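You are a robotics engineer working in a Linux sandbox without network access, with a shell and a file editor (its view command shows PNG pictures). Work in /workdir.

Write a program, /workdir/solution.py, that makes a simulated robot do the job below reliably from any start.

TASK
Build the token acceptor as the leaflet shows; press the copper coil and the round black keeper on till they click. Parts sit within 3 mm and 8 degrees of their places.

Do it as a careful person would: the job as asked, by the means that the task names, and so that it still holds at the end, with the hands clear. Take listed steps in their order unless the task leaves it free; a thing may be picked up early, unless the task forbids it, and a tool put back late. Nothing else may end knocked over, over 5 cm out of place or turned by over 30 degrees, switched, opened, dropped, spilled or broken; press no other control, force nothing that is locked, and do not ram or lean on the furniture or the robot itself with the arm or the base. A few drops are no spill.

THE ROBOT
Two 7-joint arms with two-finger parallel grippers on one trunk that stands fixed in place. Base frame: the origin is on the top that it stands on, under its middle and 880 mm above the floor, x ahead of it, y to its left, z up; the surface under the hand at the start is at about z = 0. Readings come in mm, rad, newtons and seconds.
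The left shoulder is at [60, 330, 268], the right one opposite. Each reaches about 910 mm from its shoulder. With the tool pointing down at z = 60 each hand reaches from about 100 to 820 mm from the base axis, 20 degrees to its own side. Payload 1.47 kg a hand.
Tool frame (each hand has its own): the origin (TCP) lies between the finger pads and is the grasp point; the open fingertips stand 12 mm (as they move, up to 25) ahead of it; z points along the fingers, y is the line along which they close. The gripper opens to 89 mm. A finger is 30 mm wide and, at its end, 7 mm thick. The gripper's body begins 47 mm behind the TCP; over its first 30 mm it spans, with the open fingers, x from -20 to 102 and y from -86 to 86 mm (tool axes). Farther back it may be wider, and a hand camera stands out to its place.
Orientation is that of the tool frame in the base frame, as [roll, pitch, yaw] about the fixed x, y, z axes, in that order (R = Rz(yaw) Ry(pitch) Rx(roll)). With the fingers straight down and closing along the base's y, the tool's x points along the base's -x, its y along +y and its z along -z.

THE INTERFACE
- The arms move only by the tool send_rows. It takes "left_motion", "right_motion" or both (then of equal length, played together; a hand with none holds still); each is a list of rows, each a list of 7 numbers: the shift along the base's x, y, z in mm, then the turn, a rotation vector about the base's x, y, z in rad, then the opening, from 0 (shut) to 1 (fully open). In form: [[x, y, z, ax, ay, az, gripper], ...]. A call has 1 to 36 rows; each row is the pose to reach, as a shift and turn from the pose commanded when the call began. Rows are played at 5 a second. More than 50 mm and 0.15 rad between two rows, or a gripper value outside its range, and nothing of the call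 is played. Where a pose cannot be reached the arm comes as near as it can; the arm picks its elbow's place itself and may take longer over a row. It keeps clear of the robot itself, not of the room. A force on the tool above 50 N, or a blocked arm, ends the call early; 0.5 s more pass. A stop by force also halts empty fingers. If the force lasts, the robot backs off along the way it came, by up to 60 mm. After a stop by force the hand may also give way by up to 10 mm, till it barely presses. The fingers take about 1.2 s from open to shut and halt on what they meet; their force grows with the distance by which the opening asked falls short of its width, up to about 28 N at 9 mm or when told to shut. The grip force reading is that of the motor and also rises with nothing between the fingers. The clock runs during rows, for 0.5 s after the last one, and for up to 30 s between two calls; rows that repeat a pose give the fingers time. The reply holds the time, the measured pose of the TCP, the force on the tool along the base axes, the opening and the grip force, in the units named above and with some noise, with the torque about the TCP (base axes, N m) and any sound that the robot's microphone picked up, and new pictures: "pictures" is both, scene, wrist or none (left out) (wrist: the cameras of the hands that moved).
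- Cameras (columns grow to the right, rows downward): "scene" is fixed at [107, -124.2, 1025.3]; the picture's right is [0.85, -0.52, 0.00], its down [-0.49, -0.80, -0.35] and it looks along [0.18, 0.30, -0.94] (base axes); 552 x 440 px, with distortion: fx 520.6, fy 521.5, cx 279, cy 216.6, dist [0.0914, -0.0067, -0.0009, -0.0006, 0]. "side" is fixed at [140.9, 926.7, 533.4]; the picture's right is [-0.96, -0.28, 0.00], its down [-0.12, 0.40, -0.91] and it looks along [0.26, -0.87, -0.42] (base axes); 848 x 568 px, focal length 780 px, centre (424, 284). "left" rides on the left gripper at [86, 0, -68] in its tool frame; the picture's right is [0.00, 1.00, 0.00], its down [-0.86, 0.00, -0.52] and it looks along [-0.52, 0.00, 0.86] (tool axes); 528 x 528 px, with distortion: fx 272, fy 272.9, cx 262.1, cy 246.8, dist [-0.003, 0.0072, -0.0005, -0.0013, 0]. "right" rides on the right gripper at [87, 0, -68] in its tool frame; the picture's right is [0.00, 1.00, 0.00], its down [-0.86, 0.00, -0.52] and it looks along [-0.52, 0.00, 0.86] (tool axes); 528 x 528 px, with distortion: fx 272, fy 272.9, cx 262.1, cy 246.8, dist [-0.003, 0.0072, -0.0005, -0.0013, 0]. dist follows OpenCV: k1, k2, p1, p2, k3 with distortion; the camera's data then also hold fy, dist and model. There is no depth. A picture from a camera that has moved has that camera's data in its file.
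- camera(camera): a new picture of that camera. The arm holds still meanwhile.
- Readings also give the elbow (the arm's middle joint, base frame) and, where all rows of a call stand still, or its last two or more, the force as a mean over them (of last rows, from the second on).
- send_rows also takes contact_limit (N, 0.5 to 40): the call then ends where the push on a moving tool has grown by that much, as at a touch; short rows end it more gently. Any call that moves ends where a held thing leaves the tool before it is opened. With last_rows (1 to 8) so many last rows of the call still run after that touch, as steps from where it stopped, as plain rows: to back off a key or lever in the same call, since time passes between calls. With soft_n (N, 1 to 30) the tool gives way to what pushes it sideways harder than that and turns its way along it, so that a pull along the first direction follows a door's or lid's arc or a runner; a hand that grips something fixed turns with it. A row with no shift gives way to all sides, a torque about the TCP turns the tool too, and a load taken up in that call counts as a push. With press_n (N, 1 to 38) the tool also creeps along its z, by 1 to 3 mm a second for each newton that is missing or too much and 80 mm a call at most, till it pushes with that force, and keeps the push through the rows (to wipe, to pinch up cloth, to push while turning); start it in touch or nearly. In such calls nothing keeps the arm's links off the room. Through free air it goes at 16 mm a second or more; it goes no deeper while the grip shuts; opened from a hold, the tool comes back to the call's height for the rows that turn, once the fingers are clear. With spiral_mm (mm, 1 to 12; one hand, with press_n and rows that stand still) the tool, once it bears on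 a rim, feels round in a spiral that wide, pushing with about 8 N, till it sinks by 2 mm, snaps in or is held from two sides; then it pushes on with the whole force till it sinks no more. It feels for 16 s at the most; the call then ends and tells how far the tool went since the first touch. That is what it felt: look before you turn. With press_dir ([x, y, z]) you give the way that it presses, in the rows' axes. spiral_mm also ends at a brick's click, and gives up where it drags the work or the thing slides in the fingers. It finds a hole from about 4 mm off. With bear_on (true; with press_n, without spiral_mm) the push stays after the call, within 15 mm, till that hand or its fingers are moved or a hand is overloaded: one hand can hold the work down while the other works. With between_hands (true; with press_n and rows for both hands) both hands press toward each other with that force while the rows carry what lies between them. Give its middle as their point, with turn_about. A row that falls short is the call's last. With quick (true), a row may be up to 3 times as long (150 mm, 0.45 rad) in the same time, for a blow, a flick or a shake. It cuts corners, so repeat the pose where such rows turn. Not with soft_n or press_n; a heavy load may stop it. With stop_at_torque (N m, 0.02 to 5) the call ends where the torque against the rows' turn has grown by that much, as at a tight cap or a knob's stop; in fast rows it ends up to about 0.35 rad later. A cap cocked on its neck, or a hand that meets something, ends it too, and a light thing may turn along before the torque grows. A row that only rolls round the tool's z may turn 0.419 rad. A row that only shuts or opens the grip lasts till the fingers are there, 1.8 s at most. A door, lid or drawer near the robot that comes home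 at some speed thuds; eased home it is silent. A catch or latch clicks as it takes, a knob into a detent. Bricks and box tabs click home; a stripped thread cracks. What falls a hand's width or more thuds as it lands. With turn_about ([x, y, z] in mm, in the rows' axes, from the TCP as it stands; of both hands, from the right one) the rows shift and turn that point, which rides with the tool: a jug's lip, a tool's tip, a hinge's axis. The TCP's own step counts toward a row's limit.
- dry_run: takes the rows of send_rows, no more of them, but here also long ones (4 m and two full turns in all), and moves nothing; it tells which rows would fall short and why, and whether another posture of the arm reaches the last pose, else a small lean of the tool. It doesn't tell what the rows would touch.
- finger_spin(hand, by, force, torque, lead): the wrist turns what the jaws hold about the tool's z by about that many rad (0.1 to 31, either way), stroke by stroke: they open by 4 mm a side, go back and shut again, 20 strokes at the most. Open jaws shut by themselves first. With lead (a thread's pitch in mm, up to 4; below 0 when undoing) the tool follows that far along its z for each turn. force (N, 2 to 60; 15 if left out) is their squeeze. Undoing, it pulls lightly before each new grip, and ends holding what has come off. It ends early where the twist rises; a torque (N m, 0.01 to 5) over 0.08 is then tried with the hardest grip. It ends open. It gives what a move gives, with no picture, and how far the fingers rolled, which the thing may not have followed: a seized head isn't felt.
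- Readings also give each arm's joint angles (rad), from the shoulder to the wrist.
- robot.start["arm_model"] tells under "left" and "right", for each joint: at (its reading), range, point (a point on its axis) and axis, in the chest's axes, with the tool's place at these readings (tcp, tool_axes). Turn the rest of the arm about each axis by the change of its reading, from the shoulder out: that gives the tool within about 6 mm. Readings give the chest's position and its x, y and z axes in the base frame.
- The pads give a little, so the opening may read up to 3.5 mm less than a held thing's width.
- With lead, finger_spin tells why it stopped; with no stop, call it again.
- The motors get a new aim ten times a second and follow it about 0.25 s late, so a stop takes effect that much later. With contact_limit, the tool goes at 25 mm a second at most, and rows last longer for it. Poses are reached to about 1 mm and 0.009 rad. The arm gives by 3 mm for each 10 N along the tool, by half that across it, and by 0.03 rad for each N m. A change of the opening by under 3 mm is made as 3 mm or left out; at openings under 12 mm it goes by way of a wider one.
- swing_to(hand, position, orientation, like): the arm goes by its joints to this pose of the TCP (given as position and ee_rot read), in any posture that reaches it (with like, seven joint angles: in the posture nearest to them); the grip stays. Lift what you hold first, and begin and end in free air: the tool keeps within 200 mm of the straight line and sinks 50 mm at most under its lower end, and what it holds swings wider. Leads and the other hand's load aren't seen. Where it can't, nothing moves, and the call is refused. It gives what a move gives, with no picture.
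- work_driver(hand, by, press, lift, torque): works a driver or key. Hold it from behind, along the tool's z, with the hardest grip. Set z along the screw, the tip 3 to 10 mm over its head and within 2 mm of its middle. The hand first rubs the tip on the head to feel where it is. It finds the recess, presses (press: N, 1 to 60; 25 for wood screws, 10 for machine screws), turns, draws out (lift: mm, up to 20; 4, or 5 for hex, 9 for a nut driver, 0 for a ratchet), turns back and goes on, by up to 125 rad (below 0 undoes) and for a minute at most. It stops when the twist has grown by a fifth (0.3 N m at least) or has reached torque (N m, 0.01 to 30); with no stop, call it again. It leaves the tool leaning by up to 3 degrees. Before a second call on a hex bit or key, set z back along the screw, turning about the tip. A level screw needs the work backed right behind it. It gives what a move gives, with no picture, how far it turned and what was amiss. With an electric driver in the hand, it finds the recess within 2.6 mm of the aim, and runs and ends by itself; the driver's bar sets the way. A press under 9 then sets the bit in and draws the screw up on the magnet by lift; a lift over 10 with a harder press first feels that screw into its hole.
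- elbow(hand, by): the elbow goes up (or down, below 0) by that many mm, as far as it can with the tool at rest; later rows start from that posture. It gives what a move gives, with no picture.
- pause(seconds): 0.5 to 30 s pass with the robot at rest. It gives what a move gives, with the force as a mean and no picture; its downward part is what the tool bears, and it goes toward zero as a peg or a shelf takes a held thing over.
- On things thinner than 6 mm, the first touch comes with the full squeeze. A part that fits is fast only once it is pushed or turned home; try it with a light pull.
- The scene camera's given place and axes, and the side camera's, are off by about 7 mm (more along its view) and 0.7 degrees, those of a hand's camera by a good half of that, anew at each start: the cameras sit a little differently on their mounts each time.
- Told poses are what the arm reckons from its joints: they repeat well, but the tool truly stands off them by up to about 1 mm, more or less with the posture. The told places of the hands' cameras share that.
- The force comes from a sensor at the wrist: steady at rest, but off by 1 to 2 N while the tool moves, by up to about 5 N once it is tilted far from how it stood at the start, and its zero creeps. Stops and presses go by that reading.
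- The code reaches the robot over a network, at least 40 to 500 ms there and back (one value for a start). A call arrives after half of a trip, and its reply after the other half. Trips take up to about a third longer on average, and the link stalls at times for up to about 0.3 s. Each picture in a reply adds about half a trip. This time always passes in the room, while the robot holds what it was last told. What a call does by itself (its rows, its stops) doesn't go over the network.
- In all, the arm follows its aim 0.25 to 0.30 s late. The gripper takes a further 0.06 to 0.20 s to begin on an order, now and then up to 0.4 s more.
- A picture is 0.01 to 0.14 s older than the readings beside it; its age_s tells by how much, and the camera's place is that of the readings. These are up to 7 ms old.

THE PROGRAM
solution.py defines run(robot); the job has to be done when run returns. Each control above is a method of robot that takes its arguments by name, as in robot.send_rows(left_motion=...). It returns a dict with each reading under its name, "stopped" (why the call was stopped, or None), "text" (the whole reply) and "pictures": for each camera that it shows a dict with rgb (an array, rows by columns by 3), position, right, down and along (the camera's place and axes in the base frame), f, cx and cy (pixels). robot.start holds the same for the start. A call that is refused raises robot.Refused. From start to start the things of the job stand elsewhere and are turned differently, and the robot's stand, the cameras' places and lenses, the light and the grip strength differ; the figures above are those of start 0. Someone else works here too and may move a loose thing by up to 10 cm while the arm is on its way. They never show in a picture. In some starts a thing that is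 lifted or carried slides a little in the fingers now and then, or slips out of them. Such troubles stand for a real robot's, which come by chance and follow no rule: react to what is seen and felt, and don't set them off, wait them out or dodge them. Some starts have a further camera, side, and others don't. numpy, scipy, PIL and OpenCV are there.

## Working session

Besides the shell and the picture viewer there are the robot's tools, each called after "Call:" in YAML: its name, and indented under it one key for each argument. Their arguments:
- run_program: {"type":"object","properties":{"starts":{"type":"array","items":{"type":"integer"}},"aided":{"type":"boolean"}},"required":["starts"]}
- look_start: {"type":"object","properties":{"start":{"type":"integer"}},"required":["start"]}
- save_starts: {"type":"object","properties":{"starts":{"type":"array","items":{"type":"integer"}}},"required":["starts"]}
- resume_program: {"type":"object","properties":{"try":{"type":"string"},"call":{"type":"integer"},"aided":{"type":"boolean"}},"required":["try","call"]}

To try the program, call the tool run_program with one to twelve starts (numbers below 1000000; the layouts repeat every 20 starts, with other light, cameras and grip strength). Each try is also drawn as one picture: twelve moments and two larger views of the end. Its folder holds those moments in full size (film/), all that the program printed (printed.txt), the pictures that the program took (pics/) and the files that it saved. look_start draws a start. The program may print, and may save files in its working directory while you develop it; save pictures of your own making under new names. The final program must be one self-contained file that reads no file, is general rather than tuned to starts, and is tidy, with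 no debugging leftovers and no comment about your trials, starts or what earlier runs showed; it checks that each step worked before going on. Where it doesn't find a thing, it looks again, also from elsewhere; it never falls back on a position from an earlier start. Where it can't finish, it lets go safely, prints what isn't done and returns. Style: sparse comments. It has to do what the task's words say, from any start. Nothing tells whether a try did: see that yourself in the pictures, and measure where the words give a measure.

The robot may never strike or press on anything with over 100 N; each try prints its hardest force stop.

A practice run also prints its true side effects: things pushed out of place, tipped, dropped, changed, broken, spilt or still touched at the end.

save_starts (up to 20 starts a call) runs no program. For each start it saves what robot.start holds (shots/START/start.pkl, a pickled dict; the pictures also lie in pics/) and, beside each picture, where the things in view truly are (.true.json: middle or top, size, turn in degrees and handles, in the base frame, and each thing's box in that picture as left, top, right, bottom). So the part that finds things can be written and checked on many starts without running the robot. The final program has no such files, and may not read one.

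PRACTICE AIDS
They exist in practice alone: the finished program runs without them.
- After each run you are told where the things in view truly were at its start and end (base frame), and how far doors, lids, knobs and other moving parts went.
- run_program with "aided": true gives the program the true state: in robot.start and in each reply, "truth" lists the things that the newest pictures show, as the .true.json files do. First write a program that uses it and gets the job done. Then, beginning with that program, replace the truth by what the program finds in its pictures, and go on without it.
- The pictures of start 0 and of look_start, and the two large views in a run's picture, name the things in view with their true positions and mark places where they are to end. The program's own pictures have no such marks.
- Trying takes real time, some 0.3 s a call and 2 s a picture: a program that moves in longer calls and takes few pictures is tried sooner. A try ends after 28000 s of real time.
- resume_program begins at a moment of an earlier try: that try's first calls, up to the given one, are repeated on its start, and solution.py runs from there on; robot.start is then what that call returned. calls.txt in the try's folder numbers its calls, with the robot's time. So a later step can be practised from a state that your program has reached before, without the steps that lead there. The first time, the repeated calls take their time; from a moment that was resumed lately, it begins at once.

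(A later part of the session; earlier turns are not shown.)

```bash
cd /workdir; cat src/e_hand.py src/f_plan.py
```

```text
from c_view import *


# ---------------------------------------------------------------- moving the hands

DOWN = np.diag([1.0, -1.0, -1.0])
WIDEST = 88.7
TRAVEL = 150.0


class Trouble(Exception):
    """A step did not go as meant."""


def tool(position, heading, tilt=0.0):
    """A tool pose with the hand camera toward heading, tilted so that the camera rises."""
    return pose(turn(Z, heading) @ turn(Y, -tilt) @ DOWN, position)


def heading_of(T):
    return np.degrees(np.arctan2(T[1, 1], T[0, 1])) + 90


def backed(T, distance):
    return shifted(T, -distance * T[:3, 2])


def raised(T, height=TRAVEL):
    return shifted(T, Z * max(0.0, height - T[2, 3]))


def wrapped(degrees):
    return (degrees + 180) % 360 - 180


class Hand:
    def __init__(self, robot, side):
        self.robot, self.side = robot, side
        self.sign = 1 if side == "left" else -1
        self.shoulder = np.add(robot.start["chest position"], robot.start["arm_model"][side]["point"][0])
        self.opening, self.mount, self.clicked = 1.0, np.eye(4), False
        self.read(robot.start)
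        self.aim = self.now
        self.camera = inv(self.now) @ camera_pose(robot.start["pictures"][side])

    def read(self, reply):
        self.reply, self.parked = reply, False
        self.now = pose(Rotation.from_euler("xyz", reply[self.side + "_ee_rot"]).as_matrix(),
                        reply[self.side + "_position"])
        self.gap = reply[self.side + "_finger_gap"]
        self.clicked |= any(sound in str(reply.get("heard", "")) for sound in ("snap", "click"))

    def bearing(self, point):
        return np.degrees(np.arctan2(point[1] - self.shoulder[1], point[0] - self.shoulder[0]))

    def twist(self, T):
        """The wrist's turn from the camera pointing away from the arm's foot."""
        return wrapped(heading_of(T) - self.bearing(T[:3, 3]))

    def over(self, point, twist, tilt=0.0):
        return tool(point, self.bearing(point) + twist, tilt)

    def wrist(self, T):
        back = backed(T, 247)[:3, 3]
        inward = self.shoulder - back
        return back + 76 * unit(inward - (inward @ T[:3, 2]) * T[:3, 2])

    def fold(self, T):
        """Distance from shoulder to wrist; under about 135 mm the elbow has to swing aside."""
        return np.linalg.norm(self.wrist(T) - self.shoulder)

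    def _leg(self, A, B, twist, stride, swing):
        """Poses from A to B with soft ends; the wrist turns the way that keeps it off its stop."""
        R, start, end = A[:3, :3], A[:3, 3], B[:3, 3]
        spin = self.twist(B) + self.bearing(end) - twist - self.bearing(start)
        rest = Rotation.from_matrix((turn(Z, spin) @ R).T @ B[:3, :3]).as_rotvec()
        steps = max(np.linalg.norm(end - start) / stride, (abs(spin) + np.degrees(np.linalg.norm(rest))) / swing)
        count = int(np.ceil(steps)) + (2 if steps > 0.5 else 1)
        pace = np.minimum(1, np.minimum(np.arange(count) + 1, count - np.arange(count)) / 2)
        least = min(np.linalg.norm((p - self.shoulder)[:2]) for p in (start, end, self.shoulder + 235 * X))
        poses = []
        for share in np.cumsum(pace) / pace.sum():
            point = start + share * (end - start)
            outward = (point - self.shoulder) * [1, 1, 0]
            point = point + unit(outward) * max(0.0, least - np.linalg.norm(outward))
            poses.append(pose(turn(Z, share * spin) @ R @ Rotation.from_rotvec(share * rest).as_matrix(), point))
        return poses

    def route(self, goals, stride=36.0, swing=7.5):
        joint = self.sign * np.degrees(self.reply[self.side + "_joint angles"][6])
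        A, twist, poses = self.aim, joint + wrapped(self.twist(self.aim) - joint), []
        for B in goals:
            poses += self._leg(A, B, twist, stride, swing)
            A, twist = B, self.twist(B)
        return poses

    def _rows(self, poses):
        return {self.side + "_motion": [[*map(float, offset(T, self.aim)), self.opening] for T in poses]}

    def send(self, poses, **options):
        self.read(self.robot.send_rows(**self._rows(poses), **options))
        self.aim = poses[-1]
        distance, degrees = apart(self.now, self.aim)
        if self.reply["stopped"] or distance > 4 or degrees > 2.5:
            self.aim = self.now
            return False
        return True

    def move(self, *goals, stride=36.0):
        poses = self.route(goals, stride) + [goals[-1]]
        for first in range(0, len(poses), 22):
            if not self.send(poses[first:first + 22]):
                raise Trouble(f"the {self.side} arm did not get there ({self.reply['stopped'] or 'out of reach'})")
        self.aim = nudged(self.aim, 0.15 * offset(self.now, self.aim))

    def settle(self, goal):
        """Go to goal, making up for what the arm falls short of it."""
        self.move(nudged(goal, 0.5 * offset(self.aim, self.now)))
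        for _ in range(2):
            miss = offset(goal, self.now)
            if np.linalg.norm(miss[:2]) < 0.45 and np.linalg.norm(miss[3:]) < 0.009:
                break
            self.send([nudged(self.aim, 0.7 * miss)] * 2)

    def feel(self, *goals, force, stride):
        """Go on through goals; True where a touch ends that early."""
        poses = self.route(goals, stride) + [goals[-1]]
        return not all(self.send(poses[first:first + 36], contact_limit=force) for first in range(0, len(poses), 36))

    def push(self, poses, force, **options):
        """Bear down with a force through the poses, a little toward the arm's foot, since the arm gives outward."""
        inward = unit((self.shoulder - self.aim[:3, 3]) * [1, 1, 0])
        self.send(poses, press_n=force, press_dir=unit(0.18 * inward - Z).tolist(), **options)

    def ease(self, distance):
        """Come up from a push and take up the measured pose again."""
        self.send([shifted(self.aim, share * distance * Z) for share in (0.3, 0.7, 1, 1)])
        self.aim = self.now

    def way_to(self, goal):
        """Corners of a way over everything on the table."""
        if np.linalg.norm((goal - self.aim)[:2, 3]) < 12 and apart(goal, self.aim)[1] < 6:
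            return [goal]
        corners = [raised(self.aim)] if self.aim[2, 3] < TRAVEL - 8 else []
        return corners + ([raised(goal)] if goal[2, 3] < TRAVEL - 8 else []) + [goal]

    def travel(self, goal, stride=36.0):
        """Go to goal over everything on the table; the long leg goes by joints, with the elbow kept back."""
        corners = self.way_to(goal)
        top = 1 if len(corners) > 1 and self.aim[2, 3] < TRAVEL - 8 else 0
        if np.linalg.norm((goal - self.aim)[:2, 3]) < 60:
            return self.move(*corners, stride=stride)
        if top:
            self.move(corners[0], stride=stride)
        self.swing(corners[top])
        if corners[top + 1:]:
            self.move(goal, stride=stride)

    def swing(self, T):
        lean = np.clip((np.linalg.norm((self.wrist(T) - self.shoulder)[:2]) - 365) / 260, -1, 0.6)
        swivel = np.interp(T[0, 3], [260, 440], [0, -0.9])
        like = [-self.sign * np.radians(self.bearing(T[:3, 3])) - swivel * np.cos(lean), lean, swivel,
                min(2.35 - 0.9 * lean, 3.0), 0, 0.9, self.sign * np.radians(self.twist(T))]
        angles = Rotation.from_matrix(T[:3, :3]).as_euler("xyz")
        try:
            self.read(self.robot.swing_to(hand=self.side, position=T[:3, 3].tolist(), orientation=angles.tolist(),
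                                          like=[float(q) for q in like]))
        except self.robot.Refused:
            return self.move(T)
        self.aim = self.now if self.reply["stopped"] else T
        if self.reply["stopped"]:
            raise Trouble(f"the {self.side} arm did not get there ({self.reply['stopped']})")

    def can_reach(self, *goals):
        try:
            text = self.robot.dry_run(**self._rows(self.route(goals, 400, 80)))["text"]
        except self.robot.Refused:
            return False
        return "fall short" not in text

    def set_gap(self, gap):
        self.opening = float(np.clip(gap / WIDEST, 0, 1))
        self.read(self.robot.send_rows(**self._rows([self.aim] * 2)))

    def park(self):
        self.travel(self.over(np.r_[self.shoulder[:2] + [220, 150 * self.sign], 175], 0))
        self.parked = True
from d_find import *
from e_hand import *


# ---------------------------------------------------------------- choosing how to take a part and where to put it

NEVER = 1e3
RELEASE = 3.5


class Relief:
    """A height map of things (shape, pose), a cell to the millimetre, for finding room for the hand."""

    CORNER, CELLS = np.array([-200.0, -800.0]), np.array([1000, 1600])

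    def __init__(self, things):
        self.top = np.zeros(self.CELLS, np.float32)
        hulls = [carry(T, hull) for shape, T in things for hull in shape.hulls]
        for hull in sorted(hulls, key=lambda hull: hull[:, 2].max()):
            outline = cv2.convexHull(np.round((hull[:, :2] - self.CORNER)[:, ::-1] * 16).astype(np.int32))
            cv2.fillConvexPoly(self.top, outline, float(hull[:, 2].max()), shift=4)
        self.levels = [(cv2.dilate(self.top, cv2.getStructuringElement(cv2.MORPH_ELLIPSE, (2 * side + 1,) * 2)) + over, cost)
                       for side, over, cost in ((0, 0.8, NEVER), (1, 1.4, 3.0), (3, 2.0, 1.2), (7, 2.0, 0.4))]
        self.ceiling = cv2.dilate(self.levels[-1][0], np.ones((61, 61), np.uint8)).ravel()

    def cells(self, points):
        index = np.clip(np.round(points[..., :2] - self.CORNER).astype(int), 0, self.CELLS - 1)
        return index[..., 0] * self.CELLS[1] + index[..., 1]

    def crowding(self, R, positions, *gaps):
        """The cost of the hand's nearness to things, for each position of the TCP."""
        points = np.vstack([underside(R, gap) for gap in gaps])
        centre = np.r_[(positions.min(0) + positions.max(0))[:2] / 2, positions[:, 2].min()]
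        points = positions[:, None] + points[points[:, 2] + centre[2] < self.ceiling[self.cells(points + centre)]]
        cells = self.cells(points)
        return sum(cost * (points[..., 2] < level.ravel()[cells]).any(1) for level, cost in self.levels)

    def level_spots(self, points, radius):
        """Those of the points with bare level ground all around, put down on it."""
        window = np.ones((2 * int(radius) + 1,) * 2, np.uint8)
        high, low = (spread(self.top, window).ravel()[self.cells(points)] for spread in (cv2.dilate, cv2.erode))
        return np.c_[points[:, :2], high][(high - low < 0.5) & (high < BOARD_TOP + 0.5)]


def underside(R, gap):
    points, normals = gripper(gap, True).skin
    return points[normals @ R[2] < -0.005] @ R.T


def pad_places(part, R, width):
    """Where the pads may close on the part with the tool turned by R in the part's frame: TCPs and costs."""
    extent = (part.shape.corners - part.middle) @ R
    x = np.arange(np.floor(extent[:, 0].min()), extent[:, 0].max() + 1)
    z = np.arange(np.floor(extent[:, 2].min()), extent[:, 2].max() + 1, 0.5)
    x, z = (grid.ravel() for grid in np.meshgrid(x, z))
    enter, leave = part.shape.spans(part.middle + np.outer(x, R[:, 0]) + np.outer(z, R[:, 2]), R[:, 1])
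    met = enter < leave
    solid = met.any(1)
    x, z = x[solid], z[solid]
    near, far = np.where(met, enter, np.inf).min(1)[solid], np.where(met, leave, -np.inf).max(1)[solid]
    reach = min(25.0, np.abs(x).max() + 9)
    steps = np.arange(-24, 25, 4.0 if part.is_round else 1.0 if part is ROCKER else 2.0), np.arange(z.max() + 2.5, z.min() + 4.4, -1.0)
    along, tip = (grid.ravel() for grid in np.meshgrid(*steps))
    along, tip = along[np.abs(along) <= reach], tip[np.abs(along) <= reach]
    beside, beyond = np.abs(x - along[:, None]), z - tip[:, None]
    swept = (beside < 16.2) & (beyond < 1.8)
    low, high = np.where(swept, near, 1e3).min(1), np.where(swept, far, -1e3).max(1)
    touch = (beside < 14.5) & (beyond < -0.9) & (near < low[:, None] + 0.7) & (far > high[:, None] - 0.7)
    count = np.maximum(touch.sum(1), 1)
    mean_x, mean_z = touch @ x / count, touch @ z / count
    spread_x, spread_z = (np.sqrt(np.maximum(touch @ v ** 2 / count - mean ** 2, 0.01)) for v, mean in ((x, mean_x), (z, mean_z)))
    cost = ((3.2 / np.hypot(spread_x, spread_z)) ** 2 + (2.2 / spread_z) ** 2 + (np.hypot(mean_x, mean_z) / 10) ** 2
            + ((mean_x - along) / 10) ** 2)
    good = (np.abs(high - low - width) < 0.8) & (count > 12) & (cost < 9) & (np.abs(mean_x - along) < 10.5)
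    return part.middle + np.c_[along, (low + high) / 2, tip - fingertip(width)][good] @ R.T, cost[good]


def strain(hand, T):
    """The cost of a tool pose to the arm."""
    twist, fold, lean = abs(hand.twist(T)), hand.fold(T), angle(T[:3, 2], -Z)
    if twist > 148 or fold < 98:
        return NEVER
    return (twist / 105) ** 4 + (max(0.0, 140 - fold) / 16) ** 2 + (lean / 25) ** 2


def off_upright(part, R):
    return min(angle(R @ twin[:3, 2], Z) for twin in part.alike)


class Plan:
    """A way to take a part: the tool's pose at the pick, the part's pose in the tool, the tool's pose at letting go."""

    def __init__(self, cost, hand, pick, held, width, gap, release, final):
        self.cost, self.hand, self.pick, self.held = cost, hand, pick, held
        self.width, self.gap, self.release, self.final = width, gap, release, final


class Planner:
    def __init__(self, part, T, bench, relief, hands):
        if part.is_round and angle(T[:3, 2], Z) % 177 > 3:
            side = unit(np.cross(Z, T[:3, 2]))
            T = pose(np.c_[np.cross(side, T[:3, 2]), side, T[:3, 2]], T[:3, 3])
        self.part, self.T, self.bench, self.relief, self.hands = part, T, bench, relief, hands
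        self.picks = list(self._picks())

    def _picks(self):
        """Tool turns that reach the part, each with its TCPs, their costs and the openings to come with."""
        part, T = self.part, self.T
        for (axis, width), sign in itertools.product(part.grips, (1, -1)):
            closing = sign * T[:3, :3] @ axis
            if abs(closing[2]) > 0.62:
                continue
            down = unit(closing[2] * closing - Z)
            level = np.c_[np.cross(closing, down), closing, down]
            up = -level.T @ max((T[:3, :3] @ twin[:3, 2] for twin in part.alike), key=lambda way: way[2])
            square = np.degrees(np.arctan2(up[0], up[2]))
            tilts = [square] if abs(square) < 42 else []
            for tilt in tilts + [tilt for tilt in (0, -12, -24, 12, 24) if not tilts or abs(tilt - square) > 5]:
                R = level @ turn(Y, tilt)
                if min(strain(hand, pose(R, part.centre(T) - 20 * R[:, 2])) for hand in self.hands) >= NEVER:
                    continue
                places, costs = pad_places(part, T[:3, :3].T @ R, width)
                places, costs = carry(T, places), costs + 5 * (width > 30)
                if not len(places):
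                    continue
                gaps = np.minimum(width + np.array([15, 9, 5]), WIDEST)
                room = np.array([self.relief.crowding(R, places, width, gap) + extra for gap, extra in zip(gaps, (0, 0.7, 2.5))])
                costs = costs + room.min(0) + self.relief.crowding(R, places - 22 * R[:, 2], gaps[0]) * (down @ R[:, 2] < 0.99)
                if costs.min() < NEVER:
                    good = costs < NEVER
                    yield R, places[good], costs[good], width, gaps[room.argmin(0)][good]

    def _seats(self):
        seated = self.bench.seat(self.part)
        yaws = range(0, 360, 30) if self.part.is_round else [0]
        return [seated @ pose(turn(Z, yaw)) @ twin for yaw in yaws for twin in self.part.alike]

    def direct(self):
        """Plans that take the part to its place."""
        plans = []
        for R, places, costs, width, gaps in self.picks:
            for goal in self._seats():
                motion = goal @ inv(self.T)
                turned, ends = motion[:3, :3] @ R, carry(motion, places)
                lean = angle(turned[:, 2], -Z)
                best = costs.argmin()
                efforts = [strain(hand, pose(R, places[best])) + strain(hand, pose(turned, ends[best])) + extra
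                           for hand, extra in self.hands.items()] if lean < 27 else [NEVER]
                if min(efforts) >= NEVER:
                    continue
                blocked = self.relief.crowding(turned, ends, width + RELEASE) >= NEVER
                total = costs + self.relief.crowding(turned, ends, width) + NEVER * blocked + (lean / 8) ** 2
                n = total.argmin()
                pick = pose(R, places[n])
                plans += [Plan(total[n] + effort, hand, pick, inv(pick) @ self.T, width, gaps[n], motion @ pick, True)
                          for hand, effort in zip(self.hands, efforts) if total[n] + effort < NEVER]
        return sorted(plans, key=lambda plan: plan.cost)

    def _outlook(self, hand, R, spot):
        """The cost of the work that is left when the part is let go at spot, turned by R."""
        part, bearing = self.part, hand.bearing(spot)
        off = off_upright(part, R)
        if off < 36:
            seated = self.bench.seat(part)
            wanted = pose(turn(Z, bearing - hand.bearing(seated[:3, 3])) @ seated[:3, :3])
            return (off / 15) ** 2 + (apart(part.nearest(pose(R), wanted), wanted)[1] / 110) ** 2
        if off > 126:
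            return 70.0
        ways = [R @ twin[:3, 2] for twin in part.alike if abs((R @ twin[:3, 2])[2]) < 0.6]
        aside = min((abs(wrapped(np.degrees(np.arctan2(way[1], way[0])) - bearing)) for way in ways), default=180)
        return 35 + ((off - 90) / 15) ** 2 + (aside / 80) ** 2

    def _releases(self, hand, R, held):
        """Tool turns for putting the part down, as (twist, tilt): as it lay, levelled, or tipped over."""
        flat = turn(Z, -heading_of(pose(R))) @ R
        turns = [(twist, flat) for twist in range(-120, 121, 30)] if off_upright(self.part, R @ held) > 8 else []
        if off_upright(self.part, R @ held) < 45:
            up = max((R @ held @ twin[:3, 2] for twin in self.part.alike), key=lambda way: way[2])
            levelled = aligning(up, Z) @ R
            turns = [(twist, turn(Z, -heading_of(pose(levelled))) @ levelled) for twist in range(-120, 121, 30)]
        else:
            turns += [(-hand.sign * twist, tool((0, 0, 0), 0, tilt)[:3, :3]) for twist in (90, 65, 110) for tilt in (44, 52, 59)]
        return turns

    def aside(self):
        """Plans that put the part down on a free spot, turned so that it is easier to take."""
        part, options = self.part, []
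        grid = np.stack(np.meshgrid(np.arange(-70, 150, 15), np.arange(-300, 301, 15), [0]), -1).reshape(-1, 3)
        extent = np.linalg.norm(part.shape.corners - part.middle, axis=1).max()
        spots = np.vstack([np.c_[found, np.full(len(found), cost)] for margin, cost in ((30, 0), (16, 1.5), (3, 5))
                           for found in [self.relief.level_spots(carry(self.bench.board, grid), extent + margin)]])
        for (R, places, costs, width, gaps), (hand, extra) in itertools.product(self.picks, self.hands.items()):
            effort = strain(hand, pose(R, places[costs.argmin()])) + extra
            if effort >= NEVER:
                continue
            held = R.T @ self.T[:3, :3]
            outline = (carry(self.T, part.shape.corners)[None] - places[:, None]) @ R
            for twist, level in self._releases(hand, R, held):
                lowest = (outline @ level[2]).min(1)
                drop = np.maximum(0, lowest - underside(level, width)[:, 2].min() + 2.2)
                total = costs + (drop / 3) ** 2
                n = total.argmin()
                outlook = self._outlook(hand, turn(Z, twist) @ level @ held, hand.shoulder + X)
                options.append((total[n] + effort + outlook + (twist / 130) ** 2 + max(0, angle(level[:, 2], -Z) - 44) / 12,
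                                hand, pose(R, places[n]), width, gaps[n], twist, level, drop[n] - lowest[n]))
        plans = []
        for cost, hand, pick, width, gap, twist, level, height in sorted(options, key=lambda option: option[0])[:14]:
            reach = np.linalg.norm(spots[:, :2] - hand.shoulder[:2], axis=1)
            costs = (spots[:, 3] + ((reach - 340) / 70) ** 2 + np.linalg.norm(spots[:, :2] - pick[:2, 3], axis=1) / 400
                     + np.maximum(0, carry(inv(self.bench.board), spots[:, :3])[:, 0] - 95) / 10)
            held, found = inv(pick) @ self.T, []
            for n in np.argsort(costs)[:60]:
                R = turn(Z, hand.bearing(spots[n]) + twist) @ level
                release = pose(R, spots[n, :3] - R @ part.centre(held) * [1, 1, 0] + height * Z)
                room = self.relief.crowding(R, release[None, :3, 3], width, min(width + 14, WIDEST))[0]
                if room < NEVER and hand.fold(release) > 150 and hand.wrist(release)[0] < 420:
                    found.append(Plan(cost + costs[n] + room, hand, pick, held, width, gap, release, False))
            plans += sorted(found, key=lambda plan: plan.cost)[:2]
        return sorted(plans, key=lambda plan: plan.cost)
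```

```bash
cd /workdir; cat src/g_job.py src/z_dev.py
```

```text
from f_plan import *
from z_dev import note, keep, checkpoint, sabotage, TWEAK  # DEV


# ---------------------------------------------------------------- the job

CARRY = 135.0
HOPS = [(0, 0), (0, 0), (0.8, 0), (-0.8, 0), (0, 0.7), (0, -0.7), (0.7, 0.6), (-0.7, -0.6), (0.7, -0.6), (-0.7, 0.6),
        (1.6, 0), (-1.6, 0)]


class Job:
    def __init__(self, robot):
        self.robot = robot
        self.hands = [Hand(robot, "left"), Hand(robot, "right")]
        self.bench = None
        self.loose, self.last_seen, self.seated, self.clicked = {}, {}, [], set()

    def use(self, hand):
        for other in self.hands:
            if other is not hand and not other.parked:
                other.park()
        return hand

    def nearer_first(self, point):
        return self.hands if point[1] > 0 else self.hands[::-1]

    def relief(self, but):
        bench = self.bench
        return Relief([(BOARD, bench.board), (BACKDROP, bench.board), (CHASSIS, bench.chassis), (FEET, np.eye(4))]
                      + [(part.shape, bench.seat(part)) for part in self.seated if part is not but]
                      + [(part.shape, T) for part, T in self.loose.items() if part is not but])

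    # ---- looking

    def look(self, hand, goal=None, margin=0):
        if goal is not None:
            self.use(hand).travel(goal)
        picture = self.robot.camera(camera=hand.side)["pictures"][hand.side]
        hand.now = camera_pose(picture) @ inv(hand.camera)
        keep(self, hand, picture)  # DEV
        return View(picture, hand.mount, [(gripper(round(max(hand.gap - margin, 0))), hand.now)])

    def furnished(self, view, but=None):
        """The view, told of what stands in it; the gate plate is clear and dims what is under it."""
        shown = [part for part in self.seated if part in (ON_TOP if PLATE in self.seated else INSIDE) and part is not but]
        view.blockers = view.blockers[:1] + [(CHASSIS, self.bench.chassis)] + [(part.shape, self.bench.seat(part)) for part in shown]
        return view

    def scan(self, hand, goal=None):
        return self.furnished(self.look(hand, goal)).segment(self.bench)

    def follow_chassis(self, view):
        score, frame = sighted(view, self.bench.chassis)
        note("frame", score, offset(frame, self.bench.chassis))  # DEV
        if score < 0.3:
            return self.bench.chassis
        self.bench.chassis = slid(self.bench.chassis, offset(frame, self.bench.chassis)[[0, 1, 5]])
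        return frame

    def stations(self, hand, shift=(0, 0), twist=0):
        return [tool(carry(self.bench.board, [x + shift[0], (140 + shift[1]) * hand.sign, z]), twist * hand.sign)
                for x, z in ((120, 165), (-27, 200))]

    def survey(self):
        """Find the chassis, how each camera sits on its hand, and the parts."""
        self.bench, views = Bench(find_board([View(self.robot.start["pictures"]["scene"])])), []
        for hand in self.hands:
            hand.move(pose(hand.aim[:3, :3], [min(hand.aim[0, 3], 285), hand.aim[1, 3], 205]))
            hand.park()
        for hand in self.hands:
            for twists in ((80, 0, -80), (55, -25, -100), (100, 25, -55)):
                goals = [hand.over(self.bench.chassis[:3, 3] + 143 * Z, twist * hand.sign) for twist in twists]
                seen = [self.look(hand, goal) for goal in self.stations(hand) + goals]
                mount, frame = calibrate(seen[1:], find_board(seen))
                for view in seen:
                    view.T = view.told @ mount
                note("calib", hand.side, frame[:3, 3], edge_support(seen[2:], CHASSIS, frame))  # DEV
                if edge_support(seen[2:], CHASSIS, frame) > 0.45:
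                    break
            else:
                raise Trouble("the chassis was not found")
            hand.mount, self.bench = mount, Bench(frame)
            views += [self.furnished(view).segment(self.bench) for view in seen]
        self.loose = identify(PARTS, views, self.bench)
        note("survey", [part.name for part in PARTS if part not in self.loose])  # DEV

    def search(self, part):
        """Look over the table again, from other places each time, till the part shows."""
        last = self.last_seen.get(part, self.bench.chassis)[:3, 3]
        for shift, twist in (((0, 0), 0), ((-20, 70), 50), ((0, -60), -50)):
            views = []
            for hand in self.nearer_first(last):
                goals = self.stations(hand, shift, twist) + [hand.over(self.bench.chassis[:3, 3] + 160 * Z, twist + 30)]
                views += [self.scan(hand, goal) for goal in goals]
                self.loose.update(identify([other for other in PARTS if other not in self.seated], views, self.bench))
                note("search", part.name, hand.side, part in self.loose and self.loose[part][:3, 3])  # DEV
                if part in self.loose:
                    return
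        raise Trouble(f"the {part.name} was not found")

    def inspect(self, part):
        """Measure how the part lies, from close by; False if it is not where it was."""
        point = part.centre(self.loose[part])
        hand, views = self.nearer_first(point)[0], []
        for twists in ((45, -45), (-100,), (0,), (100,)):
            for twist in twists:
                goals = [backed(hand.over(point, twist, tilt), 125 if part is PLATE else 108) for tilt in (0, -12, -24, -32)]
                views.insert(0, self.scan(hand, next((T for T in goals if hand.fold(T) > 145), goals[-1])))
                spots = [spot for spot in patches(part, views[:2], self.bench) if np.linalg.norm((spot - point)[:2]) < 25]
            if not spots:
                note("inspect", part.name, "gone")  # DEV
                return False
            score, T = locate(part, views[:2], min(spots, key=lambda spot: np.linalg.norm(spot - point)), self.bench)
            note("inspect", part.name, score, T if T is None else (T[:3, 3], T[2, :3]))  # DEV
            if score > SURE - 0.03 * (len(views) - 2):
                self.loose[part] = T
                return True
        return False

    def in_place(self, part, T, slack):
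        distance, degrees = apart(part.nearest(T, self.bench.seat(part)), self.bench.seat(part))
        return distance < slack and degrees < 5.5

    def is_seated(self, hand, part, felt=True):
        """Whether the part is in its place; one view will do for a part that was felt all the way down."""
        views = []
        for twist in (None, 60, -60):
            goal = None if twist is None else backed(hand.over(part.centre(self.bench.seat(part)), twist), 90)
            views.append(self.furnished(self.look(hand, goal), part))
            self.follow_chassis(views[-1])
            self.furnished(views[-1], part).segment(self.bench)
            rise, tip = (0.05, 0.05) if twist is None else (3, 0.12)
            T = refine(part, views, self.bench.seat(part), (2, 2, rise, tip, tip, 0.1), reach=4)
            note("seated", part.name, likeness(part, views, T), offset(T, self.bench.seat(part)))  # DEV
            if (likeness(part, views, T) > (0.42 if part is KEEPER else 0.55) and (felt or len(views) > 1)
                    and self.in_place(part, T, 1.5 if twist is None else 2.2)):
                return True
        return False

    # ---- taking a part

    def choose(self, part, failures, detours):
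        T = self.loose[part]
        near, far = self.nearer_first(T[:3, 3])
        planner = Planner(part, T, self.bench, self.relief(part), {near: 0, far: 4})
        plans = planner.direct()
        if len(plans) <= failures or plans[failures].cost > 14:
            plans = sorted(plans + planner.aside(), key=lambda plan: plan.cost + (0 if plan.final else 8 + 6 * detours))
        for plan in (plans[failures:] + plans[:failures])[:12]:
            hand = self.use(plan.hand)
            if hand.can_reach(raised(backed(plan.pick, 50)), plan.pick, raised(plan.pick), raised(plan.release), plan.release):
                note("plan", part.name, plan.final, plan.cost, hand.side, plan.width, plan.gap, hand.twist(plan.pick), angle(plan.pick[:3, 2], -Z), hand.twist(plan.release), angle(plan.release[:3, 2], -Z), part.centre(plan.held))  # DEV
                return plan
            note("unreachable", plan.cost, plan.hand.side)  # DEV
        raise Trouble(f"no way was found to take the {part.name}")

    def take(self, part, plan):
        """Grip the part and return its pose in the tool."""
        hand = plan.hand
        hand.opening = plan.gap / WIDEST
        hand.travel(backed(plan.pick, 50))
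        if abs(hand.gap - plan.gap) > 2:
            hand.set_gap(plan.gap)
        view = self.scan(hand)
        T = refine(part, [view], plan.pick @ plan.held, (1.5, 1.5, 0.1, 0.005, 0.005, 0.02), reach=4)
        note("pregrasp", likeness(part, [view], T), offset(T, plan.pick @ plan.held))  # DEV
        if likeness(part, [view], T) < 0.4:
            raise Trouble(f"the {part.name} is not where it was")
        self.loose[part] = T
        plan.pick = T @ inv(plan.held)
        if hand.feel(backed(plan.pick, 28), plan.pick, force=6, stride=4.5) and apart(hand.now, plan.pick)[0] > 2.5:
            raise Trouble(f"a finger met something at the {part.name}")
        held = inv(hand.now) @ T
        held[1, 3] = plan.held[1, 3]
        note("at pick", offset(hand.now, plan.pick), hand.reply["stopped"])  # DEV
        hand.set_gap(0)
        note("grip", hand.gap, plan.width)  # DEV
        if not -3.8 < hand.gap - plan.width < 1.5:
            hand.set_gap(plan.gap)
            raise Trouble(f"the {part.name} is not in the fingers as meant")
        hand.clicked = False
        hand.held = part.name, held  # DEV
        return held

    def bring(self, part, plan, *goals):
        hand = plan.hand
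        sabotage(part, plan, goals)  # DEV
        hand.move(*goals)
        if hand.gap < plan.width - 3.8:
            raise Trouble(f"the {part.name} has slipped out")

    # ---- putting it down

    def put_down(self, part, plan, release, held):
        hand = plan.hand
        self.bring(part, plan, raised(hand.aim, CARRY), raised(release, CARRY), shifted(release, 14 * Z))
        hand.feel(release, force=5, stride=2.5)
        note("put down", offset(hand.now, release), hand.reply["stopped"])  # DEV
        self.loose[part] = laid_flat(part, hand.now @ held, self.bench)
        hand.set_gap(plan.gap if release is plan.pick else plan.width + 14)
        hand.move(raised(hand.aim, CARRY))

    def line_up(self, part, plan, goal, held, *way):
        """Hold the part over its place; return the chassis' frame and the part's pose in the tool."""
        hand, frame, seen = plan.hand, self.bench.chassis, held
        for height in (part.entry + 12, part.entry + 8, part.entry + 8):
            self.bring(part, plan, *way, frame @ shifted(goal, height * Z) @ inv(seen))
            view, before, way = self.furnished(self.look(hand, margin=2)), seen, ()
            seen = pose_in_hand(part, view, hand.now, held)
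            view.blockers += [(part.shape, hand.now @ seen)] * (part is not PLATE)
            frame = self.follow_chassis(view)
            if apart(seen, before)[0] < 2 and apart(seen, before)[1] < 2.5:
                break
            release = frame @ goal @ inv(seen)
            if (angle(release[:3, 2], -Z) > 32
                    or self.relief(part).crowding(release[:3, :3], release[None, :3, 3] + Z, plan.width)[0] >= NEVER):
                raise Trouble(f"the {part.name} has slid too far in the fingers")
            held = seen
        return frame, seen

    def put_in(self, part, plan, held):
        """Lower the part into its place, trying around it where it meets a rim; True if it was felt all the way down."""
        hand = plan.hand
        goal = part.nearest(part.place, inv(self.bench.chassis) @ plan.release @ plan.held)
        way = shifted(hand.aim, 12 * Z), raised(hand.aim, CARRY), raised(plan.release, CARRY)
        engaged = max(part.entry - 3.5, 2.8)

        def to_go():
            return (inv(frame) @ hand.now @ held)[2, 3] - goal[2, 3]

        for attempt, (forward, sideways) in enumerate(HOPS + [(1.6 * x, 2 * y) for x, y in HOPS]):
            if attempt % 6 == 0:
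                frame, held = self.line_up(part, plan, goal, held, *way)
                frame = nudged(frame, TWEAK.get(part.name, np.zeros(6)))  # DEV
                way = ()
            home = frame @ goal @ inv(held)
            home = shifted(home, (home[:3, :2] @ [forward, sideways]) * [1, 1, 0])
            over = shifted(home, (part.entry + 1.5) * Z)
            if attempt % 6 == 0:
                hand.settle(over)
                hand.feel(shifted(hand.aim, -(to_go() + 1.5) * Z), force=4, stride=1.2)
            else:
                hand.feel(shifted(hand.aim, 2 * Z), over, shifted(home, -1.5 * Z), force=4, stride=1.2)
            note("down", attempt, offset(inv(frame) @ hand.now @ held, goal), bool(hand.reply["stopped"]))  # DEV
            if hand.gap < plan.width - 3.8:
                raise Trouble(f"the {part.name} has slipped out")
            if to_go() < engaged:
                break
            if to_go() < part.entry:
                engaged = max(engaged, to_go() - 1.5)
        else:
            raise Trouble(f"the {part.name} does not go into its place")
        pivot, home = frame @ (KEEPER.place if part in (PLATE, LEVER) else part.place), hand.aim
        for degrees in (0, 0.7, -0.7, 1.5, -1.5, 2.5, -2.5):
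            if to_go() < 2.5 or part in PRESSED:
                break
            turned = pivot @ pose(turn(Z, degrees)) @ inv(pivot) @ home
            hand.feel(shifted(hand.aim, 1.5 * Z), shifted(turned, 1.5 * Z), shifted(turned, -(to_go() + 1.5) * Z), force=6, stride=1.2)
            note("wiggle", degrees, offset(inv(frame) @ hand.now @ held, goal), bool(hand.reply["stopped"]))  # DEV
        self.loose[part], down = frame @ goal, to_go() < 2.5
        hand.set_gap(plan.width + RELEASE)
        hand.move(shifted(hand.aim, 45 * Z))
        return down

    def press(self, hand, part):
        """Push the part home with shut fingertips, harder each time, till it clicks."""
        top = carry(self.bench.seat(part), part.shape.corners[:, 2].max() * Z)
        goal = tool(top + fingertip(0) * Z, heading_of(hand.aim))
        hand.opening = 0.0
        hand.travel(shifted(goal, 35 * Z))
        for forces in ((16, 27, 38), (38, 38)):
            hand.move(*[shifted(goal, 14 * Z)] * 4)
            hand.feel(shifted(goal, -3 * Z), force=4, stride=2)
            note("touch", offset(hand.now, goal))  # DEV
            for force in forces:
                if not hand.clicked:
                    hand.push([hand.aim] * 6, force)
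                    note("press", force, offset(hand.now, goal), hand.reply[hand.side + "_ft_force"], hand.clicked)  # DEV
            hand.ease(30)
            if hand.clicked:
                break
        return hand.clicked

    # ---- the whole job

    def fit(self, part):
        failures = detours = 0
        stuck = False
        for _ in range(12):
            plan = held = None
            if part not in self.loose:
                self.search(part)
            try:
                if not self.inspect(part):
                    self.last_seen[part] = self.loose.pop(part)
                    continue
                hand = self.nearer_first(self.loose[part][:3, 3])[0]
                if apart(self.loose[part], self.bench.seat(part))[0] > 8:
                    self.clicked.discard(part)
                if part not in self.clicked and (stuck or not self.in_place(part, self.loose[part], 2)):
                    plan = self.choose(part, failures, detours)
                    failures += plan.final
                    hand, held, stuck = plan.hand, self.take(part, plan), False
                    if not plan.final:
                        self.put_down(part, plan, plan.release, held)
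                        detours += 1
                        continue
                    down = self.put_in(part, plan, held)
                    if part in PRESSED and hand.clicked:
                        self.clicked.add(part)
                    elif not self.is_seated(hand, part, down):
                        continue
                if part in PRESSED and part not in self.clicked:
                    hand.clicked = False
                    stuck = not self.press(hand, part)
                    if stuck:
                        continue
                    self.clicked.add(part)
                del self.loose[part]
                return self.seated.append(part)
            except (Trouble, self.robot.Refused) as trouble:
                note("TROUBLE", trouble)  # DEV
                self.recover(part, plan, held)
        raise Trouble(f"the {part.name} could not be fitted")

    def recover(self, part, plan, held):
        """Put back what is still held, and lift the hands clear."""
        if held is not None and plan.hand.opening == 0 and plan.hand.gap > 4:
            try:
                self.put_down(part, plan, plan.pick, held)
            except Trouble:
                plan.hand.set_gap(plan.gap)
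        for hand in self.hands:
            if not hand.parked and hand.aim[2, 3] < CARRY - 5:
                hand.send(hand.route([backed(hand.aim, 20), raised(backed(hand.aim, 20), CARRY)]))
        self.stand_clear()

    def check(self, parts):
        """Look at these parts once more; any that has left its place is to be fitted again."""
        hand = min(self.hands, key=lambda hand: hand.parked)
        for part in parts:
            if not self.is_seated(hand, part):
                note("UNSEATED", part.name)  # DEV
                self.seated.remove(part)
                self.loose[part] = self.bench.seat(part)

    def work(self):
        if self.bench is None:
            self.survey()
        for stage, open_to_view in ((INSIDE, INSIDE), (PARTS, [KEEPER])):
            for _ in range(3):
                missing = [part for part in stage if part not in self.seated]
                for part in missing:
                    checkpoint(self)  # DEV
                    self.fit(part)
                if missing:
                    self.check(open_to_view)
            if any(part not in self.seated for part in stage):
                raise Trouble("a part does not stay in its place")

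    def stand_clear(self):
        for hand in self.hands:
            try:
                if not hand.parked:
                    hand.park()
            except (Trouble, self.robot.Refused) as trouble:
                print("A hand could not be parked:", trouble)


def run(robot):
    job = Job(robot)
    try:
        job.work()
        print("The token acceptor is built.")
    except (Trouble, robot.Refused) as trouble:
        print(f"Stopped: {trouble}. Not fitted:", ", ".join(part.name for part in PARTS if part not in job.seated))
    job.stand_clear()
import pickle, time, os, json
import numpy as np
STATE = dict(calls=0, truth={}, n=0, t=0.0, shots=[])
def fmt(v):
    if isinstance(v, np.ndarray):
        if v.shape == (6,): return np.array2string(v[:3], precision=1, suppress_small=True) + np.array2string(np.degrees(v[3:]), precision=1, suppress_small=True)
        return np.array2string(v, precision=2, suppress_small=True)
    if isinstance(v, (float, np.floating)): return '%.2f' % v
    if isinstance(v, (tuple, list)): return '(' + ' '.join(map(fmt, v)) + ')'
    return str(v).replace('\n', ' | ')
def note(*a):
    with open('log.txt', 'a') as f: f.write('%d %.0fs p%d ' % (STATE['calls'], STATE['t'], STATE['n']) + ' '.join(map(fmt, a)) + '\n')
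def keep(job, hand, picture):
    STATE['n'] += 1
    os.makedirs('views', exist_ok=True)
    pickle.dump(dict(pic=picture, side=hand.side, tool=hand.now, gap=hand.gap, mount=hand.mount, board=job.bench.board, chassis=job.bench.chassis, held=getattr(hand,'held',None) if hand.opening==0 else None,
                     seated=[p.name for p in job.seated], loose={p.name: T for p, T in job.loose.items()}, truth=dict(STATE['truth'])),
                open('views/%03d.pkl' % STATE['n'], 'wb'))
def checkpoint(job):
    d = dict(board=job.bench.board, chassis=job.bench.chassis, loose={p.name: T for p, T in job.loose.items()}, seated=[p.name for p in job.seated],
             clicked=[p.name for p in job.clicked], calls=STATE['calls'],
             hands=[{k: v for k, v in vars(h).items() if k not in ('robot',)} for h in job.hands])
    pickle.dump(d, open('state%d.pkl' % STATE['calls'], 'wb'))
    note('checkpoint')
class Spy:
    def __init__(self, robot):
        self.robot, self.start, self.Refused = robot, robot.start, robot.Refused
        self.take(robot.start)
    def take(self, r):
        STATE['t'] = r.get('t', STATE['t'])
        for t in r.get('truth', []): STATE['truth'][t['name']] = t
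    def __getattr__(self, name):
        def call(**k):
            STATE['calls'] += 1
            try: r = getattr(self.robot, name)(**k)
            except self.Refused as e:
                note('REFUSED', name, str(e)[:200]); raise
            self.take(r)
            with open('texts.txt', 'a') as f: f.write('--- %d %s %s\n%s\n' % (STATE['calls'], name, {a: b for a, b in k.items() if 'motion' not in a}, r.get('text')))
            return r
        return call
def resumed(Job, PARTS, robot, path):
    d = pickle.load(open(path, 'rb')); by = {p.name: p for p in PARTS}
    import e_hand
    job = Job.__new__(Job); job.robot = robot; job.bench = e_hand.Bench(d['board']); job.bench.chassis = d['chassis']
    job.loose = {by[n]: T for n, T in d['loose'].items()}; job.seated = [by[n] for n in d['seated']]; job.clicked = {by[n] for n in d['clicked']}
    job.hands = []; job.last_seen = {}
    for h in d['hands']:
        hand = e_hand.Hand.__new__(e_hand.Hand); vars(hand).update(h); hand.robot = robot; job.hands.append(hand)
    STATE['calls'] = d['calls']
    return job
TWEAK = {}

DROPPED = set()
def sabotage(part, plan, goals):
    """TWEAK['drop'] = {part name or '*': (low, high)}: lets the part fall once, that far along its way."""
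    span = TWEAK.get('drop', {}).get(part.name, TWEAK.get('drop', {}).get('*'))
    if span and part.name not in DROPPED and len(goals) > 2 and plan.final:
        DROPPED.add(part.name); hand = plan.hand
        poses = hand.route(goals); k = max(2, int(round(np.random.uniform(*span) * len(poses))))
        hand.move(*poses[1:k:3], poses[k - 1], stride=120) if False else [hand.send(poses[i:min(i + 22, k)]) for i in range(0, k, 22)]
        note('TROUBLE (dropped on purpose)', part.name, hand.now[:3, 3])
        hand.set_gap(plan.width + 8); hand.set_gap(0)
        import e_hand
        raise e_hand.Trouble('dropped')
```

```bash
cd /workdir; ls runs | tail -12; grep -n "" runs/017_start1/log.txt | sed -n '60,135p' | cut -c1-220
```

```text
014_start14
015_start14
016_start0
016_start2
016_start7
016_start9
017_start1
017_start3
017_start4
017_start5
017_start6
017_start8
60:146 297s p42 inspect credit switch 0.82 ([ 304.46 -330.69    6.72] [-0. -0. -1.])
61:147 297s p42 plan credit switch False 41.02 right 16 31.00 -13.98 24.00 69.54 59.00 [10.    0.   22.99]
62:149 304s p43 pregrasp 0.79 [ 0.3 -0.1 -0. ][-0.  -0.1 -0.2]
63:150 308s p43 at pick [-0.3  0.3  0.5][-0.2 -0.1 -0. ] None
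64:151 310s p43 grip 16.10 16
65:154 320s p43 put down [-0.4 -0.2  0.5][-0.2 -0.1  0. ] None
66:160 333s p45 inspect credit switch 0.89 ([ 350.23 -380.85   15.65] [ 1. -0. -0.])
67:161 333s p45 plan credit switch False 6.39 right 16 31.00 -112.34 24.00 67.46 59.00 [-10.     0.    21.99]
68:164 341s p46 pregrasp 1.00 [ 0.2  0.2 -0. ][0.  0.  0.5]
69:165 346s p46 at pick [ 0.  -0.8  0.2][-0.1  0.1  0.1] None
70:166 347s p46 grip 16.10 16
71:168 356s p46 TROUBLE the right arm did not get there (out of reach)
72:171 367s p46 put down [-0.4  0.3  0.2][ 0.2 -0.   0.3] None
73:180 383s p48 inspect credit switch 0.91 ([ 349.89 -380.65   15.62] [1. 0. 0.])
74:181 383s p48 plan credit switch False 6.44 right 16 31.00 -113.40 24.00 67.46 59.00 [-10.     0.    21.99]
75:184 391s p49 pregrasp 1.00 [ 0.6  0.2 -0. ][-0.  -0.   0.6]
76:185 396s p49 at pick [-0.2  0.2  0.2][0.1 0.1 0. ] None
77:186 397s p49 grip 16.10 16
78:188 406s p49 TROUBLE the right arm did not get there (out of reach)
79:191 417s p49 put down [-0.1  0.1  0.3][0. 0. 0.] None
80:200 433s p51 inspect credit switch 0.91 ([ 349.88 -380.9    15.62] [ 1. -0.  0.])
81:201 433s p51 plan credit switch False 6.47 right 16 31.00 -113.99 24.00 67.46 59.00 [-10.     0.    21.99]
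82:204 441s p52 pregrasp 1.01 [ 0.1 -0.1 -0. ][ 0.  -0.   0.7]
83:205 446s p52 at pick [-0.1 -0.4 -0.6][-0.  -0.   0.1] None
84:206 447s p52 grip 16.10 16
85:208 456s p52 TROUBLE the right arm did not get there (out of reach)
86:211 467s p52 put down [-0.3 -0.5 -0. ][ 0.1  0.  -0.1] None
87:220 483s p54 inspect credit switch 0.91 ([ 349.62 -381.69   15.54] [ 1. -0.  0.])
88:221 483s p54 plan credit switch False 6.50 right 16 31.00 -114.59 24.00 67.46 59.00 [-10.     0.    21.99]
89:224 491s p55 pregrasp 1.00 [ 0.2  0.  -0. ][-0.  -0.   0.7]
90:225 495s p55 at pick [ 0.2 -0.3 -0. ][-0.1  0.1 -0.1] None
91:226 497s p55 grip 16.10 16
92:228 506s p55 TROUBLE the right arm did not get there (out of reach)
93:231 517s p55 put down [-0.  -0.2  0.9][ 0.2 -0.3  0.2] None
94:240 533s p57 inspect credit switch 0.91 ([ 350.62 -381.32   15.66] [ 1. -0.  0.])
95:241 533s p57 plan credit switch False 6.54 right 16 31.00 -115.35 24.00 67.46 59.00 [-10.     0.    21.99]
96:244 541s p58 pregrasp 1.01 [ 0.   0.3 -0. ][0.  0.  0.4]
97:245 546s p58 at pick [-0.6  0.1  0.7][0.1 0.1 0. ] None
98:246 547s p58 grip 16.10 16
99:248 556s p58 TROUBLE the right arm did not get there (out of reach)
100:251 567s p58 put down [-0.  -0.2 -0.1][ 0. -0.  0.] None
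101:260 583s p60 inspect credit switch 0.91 ([ 350.41 -381.74   15.81] [ 1. -0.  0.])
102:261 583s p60 plan credit switch False 6.56 right 16 31.00 -115.75 24.00 67.46 59.00 [-10.     0.    21.99]
103:264 591s p61 pregrasp 0.99 [ 0.   0.1 -0. ][ 0.  -0.   0.3]
104:265 596s p61 at pick [-0.4  0.1  0.6][ 0.   0.3 -0.2] None
105:266 597s p61 grip 16.10 16
106:268 606s p61 TROUBLE the right arm did not get there (out of reach)
107:271 617s p61 put down [-0.1  0.2 -0.3][ 0.1 -0.3 -0.1] None
108:280 633s p63 inspect credit switch 0.92 ([ 350.41 -381.76   15.4 ] [ 1. -0.  0.])
109:281 633s p63 plan credit switch False 6.60 right 16 31.00 -116.54 24.00 67.46 59.00 [-10.     0.    21.99]
110:284 642s p64 pregrasp 1.01 [ 0.4  0.3 -0. ][0.  0.  0.3]
111:285 646s p64 at pick [-0.4  0.2  0.1][ 0.   0.  -0.2] None
112:286 647s p64 grip 16.10 16
113:288 656s p64 TROUBLE the right arm did not get there (out of reach)
114:291 667s p64 put down [ 0.4 -0.3  0.1][ 0.1 -0.2  0.4] None
115:300 684s p66 inspect credit switch 0.90 ([ 350.91 -382.36   15.97] [1. 0. 0.])
116:301 684s p66 plan credit switch False 6.56 right 16 31.00 -117.25 24.00 67.31 59.00 [-10.     0.    20.99]
117:304 692s p67 pregrasp 1.00 [-0.1 -0.1 -0. ][0.  0.  0.3]
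118:305 696s p67 at pick [ 0.3 -0.  -0.2][-0.   0.2  0.1] None
119:306 698s p67 grip 16.10 16
120:308 707s p67 TROUBLE the right arm did not get there (out of reach)
121:311 718s p67 put down [ 0.5  0.2 -0.4][ 0.1 -0.4  0.2] None
```

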